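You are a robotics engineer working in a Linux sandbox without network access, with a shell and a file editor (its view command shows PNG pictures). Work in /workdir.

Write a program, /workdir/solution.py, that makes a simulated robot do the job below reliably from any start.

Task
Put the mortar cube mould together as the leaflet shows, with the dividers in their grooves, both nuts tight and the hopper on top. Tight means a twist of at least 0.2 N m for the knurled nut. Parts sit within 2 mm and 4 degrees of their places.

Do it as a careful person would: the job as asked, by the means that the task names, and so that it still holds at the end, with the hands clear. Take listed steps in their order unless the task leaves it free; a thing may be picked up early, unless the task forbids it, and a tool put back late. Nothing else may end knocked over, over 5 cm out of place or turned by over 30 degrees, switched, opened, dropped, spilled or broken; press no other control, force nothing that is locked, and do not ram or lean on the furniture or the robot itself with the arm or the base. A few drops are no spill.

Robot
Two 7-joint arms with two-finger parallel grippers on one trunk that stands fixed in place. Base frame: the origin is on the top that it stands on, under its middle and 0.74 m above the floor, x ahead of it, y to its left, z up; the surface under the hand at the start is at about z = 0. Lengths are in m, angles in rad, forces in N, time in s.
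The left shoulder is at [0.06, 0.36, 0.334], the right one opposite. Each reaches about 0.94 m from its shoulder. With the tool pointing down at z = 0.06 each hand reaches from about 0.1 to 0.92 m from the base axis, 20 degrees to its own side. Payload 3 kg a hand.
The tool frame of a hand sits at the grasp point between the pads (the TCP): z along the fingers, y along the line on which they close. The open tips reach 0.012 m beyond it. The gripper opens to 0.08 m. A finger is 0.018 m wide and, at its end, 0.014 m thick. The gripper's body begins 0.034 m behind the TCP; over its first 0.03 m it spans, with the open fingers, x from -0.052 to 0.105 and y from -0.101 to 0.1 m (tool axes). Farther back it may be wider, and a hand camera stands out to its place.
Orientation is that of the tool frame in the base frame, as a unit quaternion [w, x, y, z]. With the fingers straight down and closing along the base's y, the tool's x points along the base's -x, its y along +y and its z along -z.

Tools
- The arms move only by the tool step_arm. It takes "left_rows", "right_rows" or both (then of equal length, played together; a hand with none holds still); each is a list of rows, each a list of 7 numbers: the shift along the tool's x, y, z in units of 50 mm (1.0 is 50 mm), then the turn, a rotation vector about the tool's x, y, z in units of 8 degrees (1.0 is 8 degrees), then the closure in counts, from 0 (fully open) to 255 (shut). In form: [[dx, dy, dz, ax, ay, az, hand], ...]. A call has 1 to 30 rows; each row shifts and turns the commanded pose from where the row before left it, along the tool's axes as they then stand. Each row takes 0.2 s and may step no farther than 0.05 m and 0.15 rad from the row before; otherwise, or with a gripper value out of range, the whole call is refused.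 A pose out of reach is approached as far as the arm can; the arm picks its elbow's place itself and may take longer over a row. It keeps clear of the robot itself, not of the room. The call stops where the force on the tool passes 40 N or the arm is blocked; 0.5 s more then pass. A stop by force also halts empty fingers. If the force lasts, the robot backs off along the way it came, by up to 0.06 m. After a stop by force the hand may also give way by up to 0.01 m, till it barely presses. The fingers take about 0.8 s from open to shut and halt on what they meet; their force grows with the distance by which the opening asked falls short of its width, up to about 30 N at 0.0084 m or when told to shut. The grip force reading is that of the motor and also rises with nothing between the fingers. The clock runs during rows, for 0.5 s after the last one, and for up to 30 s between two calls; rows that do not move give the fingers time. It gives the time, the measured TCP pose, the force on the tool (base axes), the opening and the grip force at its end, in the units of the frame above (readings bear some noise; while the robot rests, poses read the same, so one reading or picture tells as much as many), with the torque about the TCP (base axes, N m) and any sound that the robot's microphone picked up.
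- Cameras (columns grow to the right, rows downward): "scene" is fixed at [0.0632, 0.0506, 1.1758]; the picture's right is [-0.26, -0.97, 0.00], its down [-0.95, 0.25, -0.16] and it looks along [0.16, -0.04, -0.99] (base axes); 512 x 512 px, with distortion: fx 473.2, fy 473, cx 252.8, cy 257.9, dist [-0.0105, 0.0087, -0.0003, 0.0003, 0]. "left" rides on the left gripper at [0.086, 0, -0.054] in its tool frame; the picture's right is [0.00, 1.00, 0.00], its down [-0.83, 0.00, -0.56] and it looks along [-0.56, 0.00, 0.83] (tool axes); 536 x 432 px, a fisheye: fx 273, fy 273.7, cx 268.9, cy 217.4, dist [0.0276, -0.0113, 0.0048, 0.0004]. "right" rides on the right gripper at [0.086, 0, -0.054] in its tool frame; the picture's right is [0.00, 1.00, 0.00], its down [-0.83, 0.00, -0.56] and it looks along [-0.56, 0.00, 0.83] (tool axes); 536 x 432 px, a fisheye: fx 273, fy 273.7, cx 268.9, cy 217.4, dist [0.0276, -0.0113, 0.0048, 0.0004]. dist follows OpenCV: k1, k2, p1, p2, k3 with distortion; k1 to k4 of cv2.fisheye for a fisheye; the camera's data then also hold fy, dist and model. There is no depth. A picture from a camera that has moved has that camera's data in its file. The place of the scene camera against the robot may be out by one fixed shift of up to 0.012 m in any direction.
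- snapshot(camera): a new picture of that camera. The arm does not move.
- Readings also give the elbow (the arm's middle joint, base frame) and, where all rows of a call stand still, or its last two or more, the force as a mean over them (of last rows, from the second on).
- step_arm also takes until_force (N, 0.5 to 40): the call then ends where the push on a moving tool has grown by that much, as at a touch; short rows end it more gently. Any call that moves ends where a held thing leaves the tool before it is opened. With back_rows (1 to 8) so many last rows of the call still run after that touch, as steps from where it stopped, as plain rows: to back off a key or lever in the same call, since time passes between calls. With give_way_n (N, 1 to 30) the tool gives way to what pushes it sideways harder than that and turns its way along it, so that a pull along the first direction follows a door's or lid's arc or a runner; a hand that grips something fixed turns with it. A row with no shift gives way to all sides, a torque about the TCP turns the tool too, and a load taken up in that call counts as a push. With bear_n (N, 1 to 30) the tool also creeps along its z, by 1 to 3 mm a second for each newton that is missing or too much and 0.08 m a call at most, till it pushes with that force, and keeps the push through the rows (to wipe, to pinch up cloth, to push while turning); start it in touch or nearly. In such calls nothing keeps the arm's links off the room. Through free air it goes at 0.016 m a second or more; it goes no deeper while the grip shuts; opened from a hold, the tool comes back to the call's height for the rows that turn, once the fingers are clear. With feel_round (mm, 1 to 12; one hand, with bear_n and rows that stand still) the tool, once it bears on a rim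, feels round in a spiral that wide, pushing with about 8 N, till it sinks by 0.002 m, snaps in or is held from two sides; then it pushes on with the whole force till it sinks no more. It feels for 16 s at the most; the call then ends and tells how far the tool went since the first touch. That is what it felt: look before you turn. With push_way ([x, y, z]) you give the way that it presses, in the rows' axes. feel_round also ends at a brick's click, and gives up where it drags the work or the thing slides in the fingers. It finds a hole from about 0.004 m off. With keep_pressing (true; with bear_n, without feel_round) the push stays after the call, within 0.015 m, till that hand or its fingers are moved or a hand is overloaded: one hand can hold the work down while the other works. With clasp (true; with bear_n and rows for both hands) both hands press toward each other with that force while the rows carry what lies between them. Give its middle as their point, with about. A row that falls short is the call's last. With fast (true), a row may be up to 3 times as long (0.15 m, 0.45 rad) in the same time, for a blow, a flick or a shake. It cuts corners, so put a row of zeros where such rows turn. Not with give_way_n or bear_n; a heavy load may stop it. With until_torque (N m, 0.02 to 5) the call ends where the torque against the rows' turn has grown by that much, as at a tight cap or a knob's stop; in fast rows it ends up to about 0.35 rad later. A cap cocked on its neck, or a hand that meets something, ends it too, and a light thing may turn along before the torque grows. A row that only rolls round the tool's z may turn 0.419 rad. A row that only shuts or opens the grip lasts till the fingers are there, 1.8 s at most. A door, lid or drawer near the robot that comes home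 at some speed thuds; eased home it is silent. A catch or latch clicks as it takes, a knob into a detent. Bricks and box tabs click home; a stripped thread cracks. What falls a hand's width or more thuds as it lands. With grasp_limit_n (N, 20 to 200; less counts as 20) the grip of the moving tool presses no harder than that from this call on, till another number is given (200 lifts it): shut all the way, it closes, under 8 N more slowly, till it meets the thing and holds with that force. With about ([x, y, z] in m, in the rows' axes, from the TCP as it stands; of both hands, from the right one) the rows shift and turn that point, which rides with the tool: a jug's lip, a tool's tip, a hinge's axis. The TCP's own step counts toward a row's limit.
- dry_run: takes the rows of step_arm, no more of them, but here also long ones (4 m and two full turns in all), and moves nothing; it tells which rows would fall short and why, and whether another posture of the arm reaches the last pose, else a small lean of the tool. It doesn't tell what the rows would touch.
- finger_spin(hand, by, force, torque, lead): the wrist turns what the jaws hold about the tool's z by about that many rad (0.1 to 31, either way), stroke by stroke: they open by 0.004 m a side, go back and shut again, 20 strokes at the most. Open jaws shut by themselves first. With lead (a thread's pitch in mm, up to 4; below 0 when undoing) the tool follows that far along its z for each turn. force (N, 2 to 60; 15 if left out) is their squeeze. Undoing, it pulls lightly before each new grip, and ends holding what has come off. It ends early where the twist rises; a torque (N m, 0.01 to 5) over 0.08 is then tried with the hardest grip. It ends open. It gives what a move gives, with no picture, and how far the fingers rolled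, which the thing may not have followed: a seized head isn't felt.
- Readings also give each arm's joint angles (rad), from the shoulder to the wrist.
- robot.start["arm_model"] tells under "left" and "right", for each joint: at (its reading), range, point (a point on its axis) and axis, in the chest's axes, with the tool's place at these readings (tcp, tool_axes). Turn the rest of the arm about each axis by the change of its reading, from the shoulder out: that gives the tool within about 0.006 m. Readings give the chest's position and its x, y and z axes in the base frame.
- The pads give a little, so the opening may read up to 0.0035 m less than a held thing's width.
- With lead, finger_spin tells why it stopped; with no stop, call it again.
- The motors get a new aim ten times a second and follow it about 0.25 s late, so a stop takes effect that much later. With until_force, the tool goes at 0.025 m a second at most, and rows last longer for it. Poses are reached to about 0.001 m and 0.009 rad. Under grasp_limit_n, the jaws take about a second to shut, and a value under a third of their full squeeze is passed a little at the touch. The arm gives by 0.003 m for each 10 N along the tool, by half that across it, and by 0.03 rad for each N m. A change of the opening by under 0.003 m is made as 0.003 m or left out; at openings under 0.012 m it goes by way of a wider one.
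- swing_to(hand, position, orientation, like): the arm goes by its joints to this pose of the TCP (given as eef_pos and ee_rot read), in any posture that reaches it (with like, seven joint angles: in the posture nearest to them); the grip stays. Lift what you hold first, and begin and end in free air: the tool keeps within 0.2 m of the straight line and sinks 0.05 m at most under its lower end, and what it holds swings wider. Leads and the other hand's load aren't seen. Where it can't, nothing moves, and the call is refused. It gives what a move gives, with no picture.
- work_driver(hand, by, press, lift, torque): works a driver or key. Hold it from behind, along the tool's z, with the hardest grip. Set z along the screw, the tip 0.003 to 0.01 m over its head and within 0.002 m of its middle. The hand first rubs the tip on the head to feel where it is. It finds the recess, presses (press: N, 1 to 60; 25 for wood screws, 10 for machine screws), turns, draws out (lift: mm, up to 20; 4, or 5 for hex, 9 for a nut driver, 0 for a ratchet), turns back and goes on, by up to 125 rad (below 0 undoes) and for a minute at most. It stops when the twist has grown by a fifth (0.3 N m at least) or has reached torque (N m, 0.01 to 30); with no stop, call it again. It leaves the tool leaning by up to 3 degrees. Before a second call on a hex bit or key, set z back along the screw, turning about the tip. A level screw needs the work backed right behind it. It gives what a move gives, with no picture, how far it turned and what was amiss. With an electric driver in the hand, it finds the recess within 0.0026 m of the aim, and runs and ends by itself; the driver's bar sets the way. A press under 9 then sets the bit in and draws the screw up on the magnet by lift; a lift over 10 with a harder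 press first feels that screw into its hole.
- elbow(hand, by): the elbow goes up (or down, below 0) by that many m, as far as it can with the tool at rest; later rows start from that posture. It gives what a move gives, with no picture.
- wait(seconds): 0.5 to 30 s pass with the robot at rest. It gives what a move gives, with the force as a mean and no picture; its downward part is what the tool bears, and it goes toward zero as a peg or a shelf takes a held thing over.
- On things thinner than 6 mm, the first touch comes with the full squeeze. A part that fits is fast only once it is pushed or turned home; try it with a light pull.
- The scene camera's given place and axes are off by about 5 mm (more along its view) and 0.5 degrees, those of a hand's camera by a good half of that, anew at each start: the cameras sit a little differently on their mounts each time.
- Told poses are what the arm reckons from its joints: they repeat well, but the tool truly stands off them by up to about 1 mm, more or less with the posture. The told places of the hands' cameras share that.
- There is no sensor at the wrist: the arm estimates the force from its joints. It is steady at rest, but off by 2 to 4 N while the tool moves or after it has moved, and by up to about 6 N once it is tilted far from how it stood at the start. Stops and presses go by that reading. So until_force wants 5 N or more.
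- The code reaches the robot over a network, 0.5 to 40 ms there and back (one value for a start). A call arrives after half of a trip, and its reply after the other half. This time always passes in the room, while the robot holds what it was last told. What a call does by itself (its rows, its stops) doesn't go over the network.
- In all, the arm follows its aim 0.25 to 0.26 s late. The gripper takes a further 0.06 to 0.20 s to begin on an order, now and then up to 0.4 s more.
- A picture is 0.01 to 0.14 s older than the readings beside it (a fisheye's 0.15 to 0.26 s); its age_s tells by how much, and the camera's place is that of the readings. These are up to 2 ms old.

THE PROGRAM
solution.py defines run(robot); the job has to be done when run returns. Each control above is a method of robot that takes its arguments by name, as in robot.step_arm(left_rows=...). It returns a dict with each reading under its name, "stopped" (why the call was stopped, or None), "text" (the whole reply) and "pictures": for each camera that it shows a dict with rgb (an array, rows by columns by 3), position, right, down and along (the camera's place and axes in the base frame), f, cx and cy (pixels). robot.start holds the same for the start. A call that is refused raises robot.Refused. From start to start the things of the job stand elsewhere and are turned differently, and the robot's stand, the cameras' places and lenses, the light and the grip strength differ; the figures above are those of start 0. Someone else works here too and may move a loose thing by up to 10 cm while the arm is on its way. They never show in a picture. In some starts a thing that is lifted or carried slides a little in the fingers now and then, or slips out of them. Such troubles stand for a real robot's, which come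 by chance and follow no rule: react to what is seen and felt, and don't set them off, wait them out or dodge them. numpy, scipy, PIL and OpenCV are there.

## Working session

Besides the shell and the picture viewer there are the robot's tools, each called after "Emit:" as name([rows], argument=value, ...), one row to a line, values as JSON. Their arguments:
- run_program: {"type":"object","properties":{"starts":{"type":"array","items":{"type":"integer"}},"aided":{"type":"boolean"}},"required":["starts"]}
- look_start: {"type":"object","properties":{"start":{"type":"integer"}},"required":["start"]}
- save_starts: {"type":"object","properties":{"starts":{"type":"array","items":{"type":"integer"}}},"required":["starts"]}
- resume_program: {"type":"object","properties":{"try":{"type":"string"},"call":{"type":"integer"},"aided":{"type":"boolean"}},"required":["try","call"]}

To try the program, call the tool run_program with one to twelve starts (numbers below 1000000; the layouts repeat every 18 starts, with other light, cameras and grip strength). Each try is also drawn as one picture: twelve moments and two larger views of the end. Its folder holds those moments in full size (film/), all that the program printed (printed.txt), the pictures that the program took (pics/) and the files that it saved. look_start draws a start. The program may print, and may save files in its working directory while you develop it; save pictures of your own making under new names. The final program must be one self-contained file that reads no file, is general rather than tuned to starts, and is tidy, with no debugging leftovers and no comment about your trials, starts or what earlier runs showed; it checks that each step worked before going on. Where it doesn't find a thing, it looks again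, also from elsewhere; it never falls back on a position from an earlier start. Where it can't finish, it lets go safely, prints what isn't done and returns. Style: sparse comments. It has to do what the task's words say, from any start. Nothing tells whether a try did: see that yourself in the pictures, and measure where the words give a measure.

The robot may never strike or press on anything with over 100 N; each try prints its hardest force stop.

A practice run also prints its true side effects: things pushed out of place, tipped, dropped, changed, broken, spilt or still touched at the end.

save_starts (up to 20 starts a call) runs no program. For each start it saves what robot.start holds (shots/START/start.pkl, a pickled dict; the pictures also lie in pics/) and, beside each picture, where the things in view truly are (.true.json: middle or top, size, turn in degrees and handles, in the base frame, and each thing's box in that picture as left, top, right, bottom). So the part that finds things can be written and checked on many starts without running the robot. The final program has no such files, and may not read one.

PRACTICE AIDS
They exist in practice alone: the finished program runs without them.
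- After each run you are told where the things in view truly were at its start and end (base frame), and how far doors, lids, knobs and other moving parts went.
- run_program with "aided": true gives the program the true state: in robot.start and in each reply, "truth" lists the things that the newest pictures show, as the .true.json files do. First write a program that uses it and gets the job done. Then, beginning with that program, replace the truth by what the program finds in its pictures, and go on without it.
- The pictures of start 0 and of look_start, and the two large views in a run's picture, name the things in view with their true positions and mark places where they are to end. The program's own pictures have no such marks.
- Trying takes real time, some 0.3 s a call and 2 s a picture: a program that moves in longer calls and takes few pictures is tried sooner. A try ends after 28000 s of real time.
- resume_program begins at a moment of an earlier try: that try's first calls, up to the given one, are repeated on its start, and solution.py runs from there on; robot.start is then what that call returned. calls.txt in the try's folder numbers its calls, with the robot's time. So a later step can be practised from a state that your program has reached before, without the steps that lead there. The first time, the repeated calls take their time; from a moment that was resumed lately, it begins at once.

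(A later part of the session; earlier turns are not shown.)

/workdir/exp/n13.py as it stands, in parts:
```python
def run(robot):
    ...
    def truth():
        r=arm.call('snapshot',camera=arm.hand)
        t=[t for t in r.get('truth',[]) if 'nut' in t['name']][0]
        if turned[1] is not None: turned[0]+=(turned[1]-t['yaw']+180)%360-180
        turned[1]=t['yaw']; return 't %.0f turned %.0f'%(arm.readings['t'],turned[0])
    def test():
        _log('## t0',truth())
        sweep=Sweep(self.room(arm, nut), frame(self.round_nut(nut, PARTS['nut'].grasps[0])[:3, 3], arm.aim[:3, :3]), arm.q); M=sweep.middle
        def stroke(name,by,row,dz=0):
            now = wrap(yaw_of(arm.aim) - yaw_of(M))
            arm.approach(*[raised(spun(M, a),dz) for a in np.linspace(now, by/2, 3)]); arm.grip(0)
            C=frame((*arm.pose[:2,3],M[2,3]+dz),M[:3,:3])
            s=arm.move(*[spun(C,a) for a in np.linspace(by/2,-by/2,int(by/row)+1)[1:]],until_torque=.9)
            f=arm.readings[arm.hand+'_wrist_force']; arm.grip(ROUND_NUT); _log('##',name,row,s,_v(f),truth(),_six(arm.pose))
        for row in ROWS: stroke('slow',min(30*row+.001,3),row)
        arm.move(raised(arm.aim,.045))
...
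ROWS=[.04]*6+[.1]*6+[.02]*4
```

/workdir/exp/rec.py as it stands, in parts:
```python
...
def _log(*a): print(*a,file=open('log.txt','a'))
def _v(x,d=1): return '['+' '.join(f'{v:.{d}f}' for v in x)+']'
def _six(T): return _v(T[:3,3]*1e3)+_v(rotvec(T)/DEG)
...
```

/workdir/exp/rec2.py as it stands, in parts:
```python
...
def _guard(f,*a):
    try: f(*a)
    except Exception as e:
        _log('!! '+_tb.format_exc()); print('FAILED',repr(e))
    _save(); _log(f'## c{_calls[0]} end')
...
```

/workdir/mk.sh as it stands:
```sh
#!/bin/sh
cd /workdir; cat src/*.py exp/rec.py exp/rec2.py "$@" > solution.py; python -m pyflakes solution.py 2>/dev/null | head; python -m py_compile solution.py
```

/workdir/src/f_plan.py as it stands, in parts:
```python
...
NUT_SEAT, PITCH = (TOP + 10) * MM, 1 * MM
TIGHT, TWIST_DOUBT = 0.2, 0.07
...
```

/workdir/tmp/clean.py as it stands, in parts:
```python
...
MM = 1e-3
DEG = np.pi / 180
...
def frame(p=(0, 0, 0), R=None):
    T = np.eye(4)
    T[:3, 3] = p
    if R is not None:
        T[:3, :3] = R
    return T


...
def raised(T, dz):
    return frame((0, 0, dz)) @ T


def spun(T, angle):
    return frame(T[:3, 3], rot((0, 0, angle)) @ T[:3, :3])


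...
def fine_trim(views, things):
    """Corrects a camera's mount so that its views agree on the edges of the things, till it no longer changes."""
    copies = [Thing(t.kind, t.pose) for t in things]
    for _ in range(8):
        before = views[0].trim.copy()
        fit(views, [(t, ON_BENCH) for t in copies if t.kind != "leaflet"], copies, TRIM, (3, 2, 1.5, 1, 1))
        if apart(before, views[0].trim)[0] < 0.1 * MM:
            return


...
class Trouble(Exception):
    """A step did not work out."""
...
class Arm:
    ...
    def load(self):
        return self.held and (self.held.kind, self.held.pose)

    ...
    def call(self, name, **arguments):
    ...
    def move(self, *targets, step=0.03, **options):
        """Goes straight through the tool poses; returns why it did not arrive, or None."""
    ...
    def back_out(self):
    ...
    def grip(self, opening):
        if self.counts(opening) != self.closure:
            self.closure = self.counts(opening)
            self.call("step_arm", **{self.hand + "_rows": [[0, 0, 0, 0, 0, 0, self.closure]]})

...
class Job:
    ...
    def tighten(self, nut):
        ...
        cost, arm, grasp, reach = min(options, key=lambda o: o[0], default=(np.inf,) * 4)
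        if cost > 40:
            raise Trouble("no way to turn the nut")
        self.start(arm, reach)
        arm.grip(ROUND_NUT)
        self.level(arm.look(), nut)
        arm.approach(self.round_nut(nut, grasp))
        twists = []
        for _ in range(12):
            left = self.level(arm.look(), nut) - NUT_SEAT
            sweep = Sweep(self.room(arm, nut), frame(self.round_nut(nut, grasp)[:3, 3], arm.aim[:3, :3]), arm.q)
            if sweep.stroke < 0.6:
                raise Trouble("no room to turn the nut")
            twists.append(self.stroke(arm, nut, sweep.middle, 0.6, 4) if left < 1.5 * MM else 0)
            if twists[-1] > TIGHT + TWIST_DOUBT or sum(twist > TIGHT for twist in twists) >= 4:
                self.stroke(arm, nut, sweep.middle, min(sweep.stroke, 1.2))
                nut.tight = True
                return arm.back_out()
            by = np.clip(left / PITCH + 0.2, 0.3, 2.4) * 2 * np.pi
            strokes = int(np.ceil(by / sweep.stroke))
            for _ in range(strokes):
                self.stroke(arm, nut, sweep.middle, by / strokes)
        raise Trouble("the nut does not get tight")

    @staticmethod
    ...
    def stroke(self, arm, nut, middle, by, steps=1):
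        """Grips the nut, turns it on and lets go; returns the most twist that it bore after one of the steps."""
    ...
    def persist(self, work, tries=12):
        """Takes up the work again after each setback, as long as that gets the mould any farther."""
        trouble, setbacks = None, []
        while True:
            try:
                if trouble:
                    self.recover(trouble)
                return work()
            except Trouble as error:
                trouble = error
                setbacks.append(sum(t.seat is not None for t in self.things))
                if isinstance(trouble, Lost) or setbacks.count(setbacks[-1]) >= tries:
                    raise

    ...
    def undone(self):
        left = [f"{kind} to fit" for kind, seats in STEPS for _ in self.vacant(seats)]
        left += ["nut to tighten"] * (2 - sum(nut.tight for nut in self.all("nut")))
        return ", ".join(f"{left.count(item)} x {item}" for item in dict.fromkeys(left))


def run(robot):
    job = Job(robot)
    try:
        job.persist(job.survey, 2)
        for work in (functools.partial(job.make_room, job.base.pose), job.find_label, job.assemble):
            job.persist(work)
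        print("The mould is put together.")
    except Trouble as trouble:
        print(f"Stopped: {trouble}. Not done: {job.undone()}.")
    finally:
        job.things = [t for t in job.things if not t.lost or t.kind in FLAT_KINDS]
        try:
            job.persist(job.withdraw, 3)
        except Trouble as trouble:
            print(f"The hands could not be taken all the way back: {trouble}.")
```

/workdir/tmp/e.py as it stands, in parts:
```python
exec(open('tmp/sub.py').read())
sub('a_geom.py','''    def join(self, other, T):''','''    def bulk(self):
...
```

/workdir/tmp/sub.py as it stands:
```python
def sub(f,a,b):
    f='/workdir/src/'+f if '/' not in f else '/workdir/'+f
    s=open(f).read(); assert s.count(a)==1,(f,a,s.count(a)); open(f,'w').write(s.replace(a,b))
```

Emit:
resume_program(try="039_start133", call=468, aided=true)

```text
start 133: the program ran to its end; ended at 868 s after 82 calls; force stops 0; side effects: none; picture: runs/040_start133/film.png
truly, at the start (base frame, m): mould base middle [0.375, -0.057, 0.038], turned 114.0 degrees; mould middle wall middle [0.193, 0.007, 0.02], turned -77.0 degrees; mould side wall middle [0.079, 0.146, 0.02], turned -63.0 degrees; mould side wall middle [0.23, -0.266, 0.02], turned -80.0 degrees; mould divider middle [0.273, 0.23, 0.026], turned -90.0 degrees; mould divider middle [0.273, 0.192, 0.026], turned -90.0 degrees; mould divider middle [0.273, 0.154, 0.026], turned -90.0 degrees; mould divider middle [0.273, 0.116, 0.026], turned -90.0 degrees; clamp bar middle [0.442, 0.194, 0.009], turned 0.0 degrees; mould divider middle [0.387, -0.277, 0.026], turned -80.0 degrees; mould divider middle [0.394, -0.315, 0.026], turned -80.0 degrees; mould divider middle [0.401, -0.352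, 0.026], turned -80.0 degrees; mould divider middle [0.408, -0.389, 0.026], turned -80.0 degrees; clamp bar middle [0.352, 0.285, 0.009], turned -150.0 degrees; filling hopper middle [0.543, -0.308, 0.02], turned -62.0 degrees; knurled nut middle [0.243, 0.348, 0.009], turned 175.0 degrees
truly, at the end (base frame, m): mould base middle [0.374, -0.057, 0.038], turned 114.0 degrees; mould middle wall middle [0.375, -0.057, 0.035], turned -66.0 degrees; mould side wall middle [0.424, -0.036, 0.035], turned 114.0 degrees; mould side wall middle [0.326, -0.08, 0.035], turned -66.0 degrees; mould divider middle [0.273, 0.23, 0.026], turned -90.0 degrees; mould divider middle [0.273, 0.192, 0.026], turned -90.0 degrees; mould divider middle [0.273, 0.154, 0.026], turned -90.0 degrees; mould divider middle [0.273, 0.116, 0.026], turned -90.0 degrees; clamp bar middle [0.334, 0.032, 0.056], turned 115.0 degrees; mould divider middle [0.387, -0.277, 0.026], turned -80.0 degrees; mould divider middle [0.394, -0.315, 0.026], turned -80.0 degrees; mould divider middle [0.401, -0.352, 0.026], turned -80.0 degrees; clamp bar middle [0.416, -0.147, 0.056], turned -66.0 degrees; filling hopper middle [0.543, -0.308, 0.02], turned -62.0 degrees; knurled nut middle [0.415, -0.147, 0.074], turned -149.0 degrees; knurled nut middle [0.144, 0.244, 0.009], turned -9.0 degrees
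```

```bash
cd /workdir && grep '^##' runs/040_start133/log.txt | cut -c1-140
```

```text
## t0 t 664 turned 9
## slow 0.04 None [4.6 -1.4 1.1] t 676 turned 10 [415.3 -145.9 82.7][-77.2 162.5 0.0]
## slow 0.04 None [3.9 -1.5 0.2] t 688 turned 10 [413.9 -145.7 83.1][-76.2 162.9 -0.5]
## slow 0.04 None [5.5 -2.6 0.6] t 700 turned 11 [414.3 -145.8 82.7][-76.2 162.7 -0.5]
## slow 0.04 None [4.6 -1.9 0.1] t 712 turned 11 [414.3 -145.7 82.8][-76.0 162.8 -0.4]
## slow 0.04 None [4.2 -2.0 0.5] t 723 turned 12 [413.7 -146.2 82.8][-76.1 162.6 -0.2]
## slow 0.04 None [5.9 0.8 1.0] t 736 turned 12 [415.0 -146.4 83.1][-76.3 162.4 -0.4]
## slow 0.1 None [1.7 0.1 0.4] t 749 turned 12 [413.5 -146.4 82.7][2.2 179.5 -0.2]
## slow 0.1 None [-0.2 -1.0 0.6] t 763 turned 13 [413.6 -146.5 82.8][2.3 179.5 -0.5]
## slow 0.1 None [0.8 0.1 1.5] t 778 turned 13 [413.6 -146.3 82.1][3.1 179.5 -0.2]
## slow 0.1 None [0.0 0.3 -0.3] t 792 turned 13 [413.7 -146.6 82.6][2.3 179.4 0.0]
## slow 0.1 None [0.2 -0.3 0.4] t 807 turned 14 [413.5 -146.5 82.4][2.5 179.6 -0.4]
## slow 0.1 None [1.6 -0.7 -0.6] t 821 turned 14 [414.0 -146.5 82.4][2.3 179.4 -0.4]
## slow 0.02 None [4.3 -0.9 -0.6] t 834 turned 15 [413.7 -146.0 82.6][-99.4 149.4 -0.9]
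## slow 0.02 None [4.5 -1.7 0.7] t 845 turned 15 [414.6 -146.6 82.7][-99.7 149.0 -0.5]
## slow 0.02 None [6.0 -2.2 1.5] t 856 turned 15 [414.5 -146.6 82.8][-100.0 148.8 -0.7]
## slow 0.02 None [4.7 -1.9 0.6] t 867 turned 16 [414.7 -146.5 82.6][-100.0 148.8 -0.7]
## c82 end
```

```bash
cd /workdir && cat > tmp/n7.py <<'E'
import re,glob,pickle,sys,numpy as np
rows=[]
for r in sorted(sum((glob.glob(f'runs/{b}_start*') for b in sys.argv[1:]),[])):
    g=0
    for s in sorted(glob.glob(r+'/s[0-9]*.pkl'))[20:90:4]:
        p=pickle.load(open(s,'rb'))['read']
        for h in('left','right'):
            if 0.005<p[h+'_gripper_width']<0.027: g=max(g,p[h+'_gripper_force'])
    tot=0;seq=[]
    for l in open(r+'/log.txt'):
        m=re.match(r'# stroke (\S+) twist (\S+)',l)
        if m and m[2][-1].isdigit():
            if m[1]=='0.6' and tot/6.283>6.15: seq.append(float(m[2]))
            tot+=float(m[1])
        if l.startswith('## c') and ' tighten None' in l: tot=0
    rows.append((g,r[5:],seq))
rows.sort()
for lo,hi in((0,23),(23,26),(26,30),(30,38),(38,50)):
    t=np.concatenate([x[2] for x in rows if lo<=x[0]<hi]); print(lo,hi,len(t),'mean %.2f sd %.2f'%(t.mean(),t.std()))
for x in rows[:14]: print(*x)
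E
python tmp/n7.py 023 032 037 038 039; grep -n "TIGHT\|TWIST_DOUBT\|\.tight" src/*.py
```

```text
0 23 48 mean 0.24 sd 0.08
23 26 45 mean 0.26 sd 0.10
26 30 37 mean 0.30 sd 0.08
30 38 23 mean 0.35 sd 0.08
38 50 40 mean 0.42 sd 0.14
20.3 039_start134 [0.27, 0.39, 0.03, 0.22, 0.43]
20.5 038_start134 [0.32, 0.25, 0.22, 0.3]
21.4 023_start70 [0.18, 0.28, 0.3]
22.3 023_start64 [0.27, 0.25, 0.35, 0.33]
22.4 038_start133 [0.13, 0.21, 0.14, 0.23, 0.17, 0.25, 0.08, 0.22, 0.16, 0.17, 0.22, 0.27, 0.25, 0.19, 0.14, 0.17, 0.25]
22.5 039_start133 [0.22, 0.28, 0.05, 0.22, 0.23, 0.19, 0.18, 0.34]
22.7 038_start123456 [0.27, 0.29, 0.28]
22.7 039_start123456 [0.27, 0.34, 0.24, 0.36]
23.4 038_start135 [0.23, 0.1, 0.27, 0.06, 0.26, 0.31]
23.5 039_start135 [0.3, 0.47]
24.1 039_start136 [0.25, 0.28, 0.23, 0.23, 0.3]
24.2 037_start120 [0.37, 0.27, 0.34]
24.4 023_start58 [0.4, 0.21, 0.19, 0.27, 0.16, 0.42]
24.4 023_start66 [0.19, 0.23, 0.23, 0.26, 0.19, 0.21, 0.25, 0.17, 0.33, 0.21, 0.31]
src/c_view.py:13:        self.astray = self.lost = self.tight = False
src/f_plan.py:107:TIGHT, TWIST_DOUBT = 0.2, 0.07
src/g_job.py:445:            if twists[-1] > TIGHT + TWIST_DOUBT or sum(twist > TIGHT for twist in twists) >= 4:
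src/g_job.py:447:                nut.tight = True
src/g_job.py:487:            if nut.seat is not None and not nut.tight:
src/g_job.py:488:                self.tighten(nut)
src/g_job.py:542:        left += ["nut to tighten"] * (2 - sum(nut.tight for nut in self.all("nut")))
```

```bash
cd /workdir && python - <<'E'
s=open('exp/n13.py').read()
a=s.index("        for row in ROWS")
s=s[:a]+'''        F=lambda: _v(arm.readings[arm.hand+'_wrist_force'])+_v(arm.torque,2)
        go=lambda rows,**k: arm.call('step_arm',**{arm.hand+'_rows':[r+[arm.closure] for r in rows]},**k)['stopped']
        def top(opening,bear,by,start=.3):
            arm.move(frame(raised(M,.016)[:3,3],arm.aim[:3,:3])); arm.move(raised(spun(M,start),.016)); arm.grip(opening); t0=F()
            arm.move(raised(arm.aim,-.008),step=.002,until_force=8); _log('## on top',t0,F(),_six(arm.pose))
            s=go([[0,0,0,0,0,0]]*6+[[0,0,0,0,0,round(by/4/8/DEG,3)]]*4,bear_n=bear); f=F(); p=_six(arm.pose)
            arm.aim=arm.pose; arm.move(raised(arm.aim,.008)); _log('## pressed',opening,bear,by,s,f,p,F(),truth())
        for a in TOPS: top(*a)
        arm.move(raised(arm.aim,.045))
    _guard(test)
TOPS=[(.014,15,.35),(.014,20,.35),(.014,25,.35),(.014,25,.35,1.0),(.014,25,.5,-.5),(0,25,.35),(.014,30,.4)]
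'''
open('exp/n14.py','w').write(s)
E
./mk.sh exp/n14.py
```

```text
(no output)
```

Emit:
resume_program(try="039_start133", call=468, aided=true)

```text
start 133: the program ran to its end; ended at 720 s after 47 calls; force stops 1, the hardest at 43 N; side effects: none; picture: runs/041_start133/film.png
truly, at the start (base frame, m): mould base middle [0.375, -0.057, 0.038], turned 114.0 degrees; mould middle wall middle [0.193, 0.007, 0.02], turned -77.0 degrees; mould side wall middle [0.079, 0.146, 0.02], turned -63.0 degrees; mould side wall middle [0.23, -0.266, 0.02], turned -80.0 degrees; mould divider middle [0.273, 0.23, 0.026], turned -90.0 degrees; mould divider middle [0.273, 0.192, 0.026], turned -90.0 degrees; mould divider middle [0.273, 0.154, 0.026], turned -90.0 degrees; mould divider middle [0.273, 0.116, 0.026], turned -90.0 degrees; clamp bar middle [0.442, 0.194, 0.009], turned 0.0 degrees; mould divider middle [0.387, -0.277, 0.026], turned -80.0 degrees; mould divider middle [0.394, -0.315, 0.026], turned -80.0 degrees; mould divider middle [0.401, -0.352, 0.026], turned -80.0 degrees; mould divider middle [0.408, -0.389, 0.026], turned -80.0 degrees; clamp bar middle [0.352, 0.285, 0.009], turned -150.0 degrees; filling hopper middle [0.543, -0.308, 0.02], turned -62.0 degrees; knurled nut middle [0.243, 0.348, 0.009], turned 175.0 degrees
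truly, at the end (base frame, m): mould base middle [0.375, -0.057, 0.038], turned 114.0 degrees; mould middle wall middle [0.375, -0.057, 0.035], turned -65.0 degrees; mould side wall middle [0.424, -0.035, 0.035], turned 114.0 degrees; mould side wall middle [0.326, -0.08, 0.035], turned -65.0 degrees; mould divider middle [0.273, 0.23, 0.026], turned -90.0 degrees; mould divider middle [0.273, 0.192, 0.026], turned -90.0 degrees; mould divider middle [0.273, 0.154, 0.026], turned -90.0 degrees; mould divider middle [0.273, 0.116, 0.026], turned -90.0 degrees; clamp bar middle [0.334, 0.032, 0.056], turned 115.0 degrees; mould divider middle [0.387, -0.277, 0.026], turned -80.0 degrees; mould divider middle [0.394, -0.315, 0.026], turned -80.0 degrees; mould divider middle [0.401, -0.352, 0.026], turned -80.0 degrees; mould divider middle [0.408, -0.389, 0.026], turned -80.0 degrees; clamp bar middle [0.416, -0.147, 0.056], turned -66.0 degrees; filling hopper middle [0.543, -0.308, 0.02], turned -62.0 degrees; knurled nut middle [0.415, -0.147, 0.074], turned -144.0 degrees
```

```bash
cd /workdir && grep '^##\|^!!' runs/041_start133/log.txt | cut -c1-260
```

```text
## t0 t 664 turned 9
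## on top [1.9 -0.1 0.0][0.00 0.19 0.00] [1.7 -0.5 1.7][0.16 0.15 -0.03] [415.7 -145.8 94.0][-140.1 112.8 0.2]
## pressed 0.014 15 0.35 None [-0.4 -6.2 14.1][0.28 0.15 0.01] [415.9 -146.5 94.1][118.3 -135.7 -0.0] [0.9 -0.8 0.3][0.15 0.01 0.03] t 673 turned 10
## on top [0.6 0.3 -1.4][0.06 0.05 -0.10] [1.8 -0.4 1.5][0.16 0.22 -0.01] [416.5 -145.9 94.3][-139.6 113.0 0.2]
## pressed 0.014 20 0.35 None [1.2 -6.6 17.2][-0.20 0.32 0.08] [418.3 -146.5 94.1][-117.6 136.1 0.2] [1.9 -1.3 0.2][0.10 0.30 -0.05] t 680 turned 10
## on top [1.2 -0.1 0.6][-0.09 0.15 0.14] [0.3 -1.1 1.1][0.02 0.03 0.18] [415.7 -146.3 94.3][-139.8 112.8 0.5]
## pressed 0.014 25 0.35 None [0.0 -10.1 26.5][-0.17 0.29 0.10] [418.5 -148.3 94.1][-118.2 135.6 0.0] [1.8 -2.9 5.4][0.15 0.03 -0.05] t 686 turned 11
## on top [0.8 0.3 1.2][0.06 0.18 0.04] [1.1 -0.5 2.4][0.15 0.17 0.04] [414.5 -145.6 94.5][-169.7 58.6 0.4]
## pressed 0.014 25 0.35 None [1.3 -5.7 22.3][-0.29 0.03 0.09] [418.3 -146.4 94.2][-157.0 87.0 0.4] [3.2 -0.6 5.3][0.00 0.10 0.02] t 694 turned 11
## on top [0.7 -0.4 0.4][0.15 0.03 -0.09] [2.4 -0.3 2.3][0.19 0.26 -0.03] [414.9 -146.6 94.3][-84.5 158.7 0.5]
## pressed 0.014 25 0.5 None [0.2 -3.3 23.9][-0.23 0.14 0.05] [417.6 -145.5 94.1][-42.6 174.8 0.0] [2.5 0.3 6.6][0.12 0.19 0.06] t 702 turned 11
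## on top [0.3 -0.8 0.7][-0.07 0.01 -0.10] [1.0 -0.5 0.9][-0.01 0.01 -0.05] [415.4 -147.1 94.2][-139.8 113.2 1.1]
## pressed 0 25 0.35 None [0.3 -6.2 25.2][-0.43 0.14 0.02] [418.2 -147.4 94.2][-117.5 136.2 0.4] [5.4 -2.3 5.2][-0.12 0.03 -0.03] t 711 turned 11
## on top [1.2 -0.1 1.0][0.04 0.02 -0.01] [1.6 0.3 2.4][0.01 0.00 0.14] [413.1 -146.6 94.4][-139.7 112.8 1.1]
## pressed 0.014 30 0.4 None [2.9 -7.0 28.2][-0.11 0.20 0.05] [417.4 -146.3 94.1][-114.6 138.3 0.4] [0.7 -1.5 0.4][0.22 0.07 0.09] t 719 turned 11
## c47 end
```

```bash
cd /workdir && cat tmp/sub.py; sed -n 5,16p src/c_view.py; python - <<'E'
exec(open('tmp/sub.py').read())
sub('c_view.py',"self.astray = self.lost = self.tight = False","self.astray = self.lost = False\n        self.twist = 0.0")
sub('f_plan.py',"TIGHT, TWIST_DOUBT = 0.2, 0.07","TIGHT, SNUG, TWIST_DOUBT = 0.2, 0.14, 0.25")
sub('g_job.py','''        for _ in range(12):
            left = self.level''','''        for _ in range(8):
            left = self.level''')
sub('g_job.py','''            twists.append(self.stroke(arm, nut, sweep.middle, 0.6, 4) if left < 1.5 * MM else 0)
            if twists[-1] > TIGHT + TWIST_DOUBT or sum(twist > TIGHT for twist in twists) >= 4:
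                self.stroke(arm, nut, sweep.middle, min(sweep.stroke, 1.2))
                nut.tight = True
                return arm.back_out()
            by = np.clip(left / PITCH + 0.2, 0.3, 2.4) * 2 * np.pi
            strokes = int(np.ceil(by / sweep.stroke))
            for _ in range(strokes):
                self.stroke(arm, nut, sweep.middle, by / strokes)
        raise Trouble("the nut does not get tight")
''','''            by = np.clip(left / PITCH + 0.3, 0.3, 2.4) * 2 * np.pi
            strokes = int(np.ceil(by / sweep.stroke))
            for _ in range(strokes):
                self.stroke(arm, nut, sweep.middle, by / strokes)
            twists.append(self.draw_up(arm, nut, sweep) if left < 2 * PITCH else 0)
            if twists[-1] > TIGHT or sum(twist > SNUG for twist in twists) >= 3:
                nut.twist = twists[-1]
                print(f"A nut is drawn up with {nut.twist:.2f} N m.")
                return arm.back_out()
        raise Trouble("the nut does not get tight")

    def draw_up(self, arm, nut, sweep, most=14):
        """Turns a nut on by short strokes till their mean twist is clearly over or under what is asked."""
        twists = []
        for angle in np.linspace(-0.5, 0.5, most) * min(sweep.stroke - 0.6, 0.6):
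            twists.append(self.stroke(arm, nut, spun(sweep.middle, angle), 0.6, 4))
            if len(twists) > 2 and abs(np.mean(twists) - TIGHT) > TWIST_DOUBT / np.sqrt(len(twists)):
                break
        return np.mean(twists)
''')
sub('g_job.py',"and not nut.tight:","and not nut.twist:")
sub('g_job.py','sum(nut.tight for nut','sum(nut.twist > TIGHT for nut')
sub('g_job.py','''                trouble = error
''','''                trouble = error
                print(f"Setback: {trouble}.")
''')
sub('g_job.py','''        print("The mould is put together.")
    except Trouble as trouble:
        print(f"Stopped: {trouble}. Not done: {job.undone()}.")
''','''        print(f"Not done: {job.undone()}." if job.undone() else "The mould is put together.")
    except Trouble:
        print(f"Stopped. Not done: {job.undone()}.")
''')
s=open('exp/rec2.py').read().replace('t.tight','t.twist'); open('exp/rec2.py','w').write(s)
E
cat src/*.py > tmp/clean.py; python tmp/lint.py tmp/clean.py; awk 'length>120' tmp/clean.py; ./mk.sh
```

```text
def sub(f,a,b):
    f='/workdir/src/'+f if '/' not in f else '/workdir/'+f
    s=open(f).read(); assert s.count(a)==1,(f,a,s.count(a)); open(f,'w').write(s.replace(a,b))
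class Thing:
    """A shape at a pose: in the base frame, or in the tool frame of the hand that holds it."""

    def __init__(self, kind, pose, shape=None):
        self.kind, self.pose = kind, pose
        self.shape = shape or SHAPES[kind]
        self.hand = None
        self.seat = None
        self.astray = self.lost = self.tight = False
        self.need = 0.42

    @property
unused globals []
unused methods []
unused attrs set()
```

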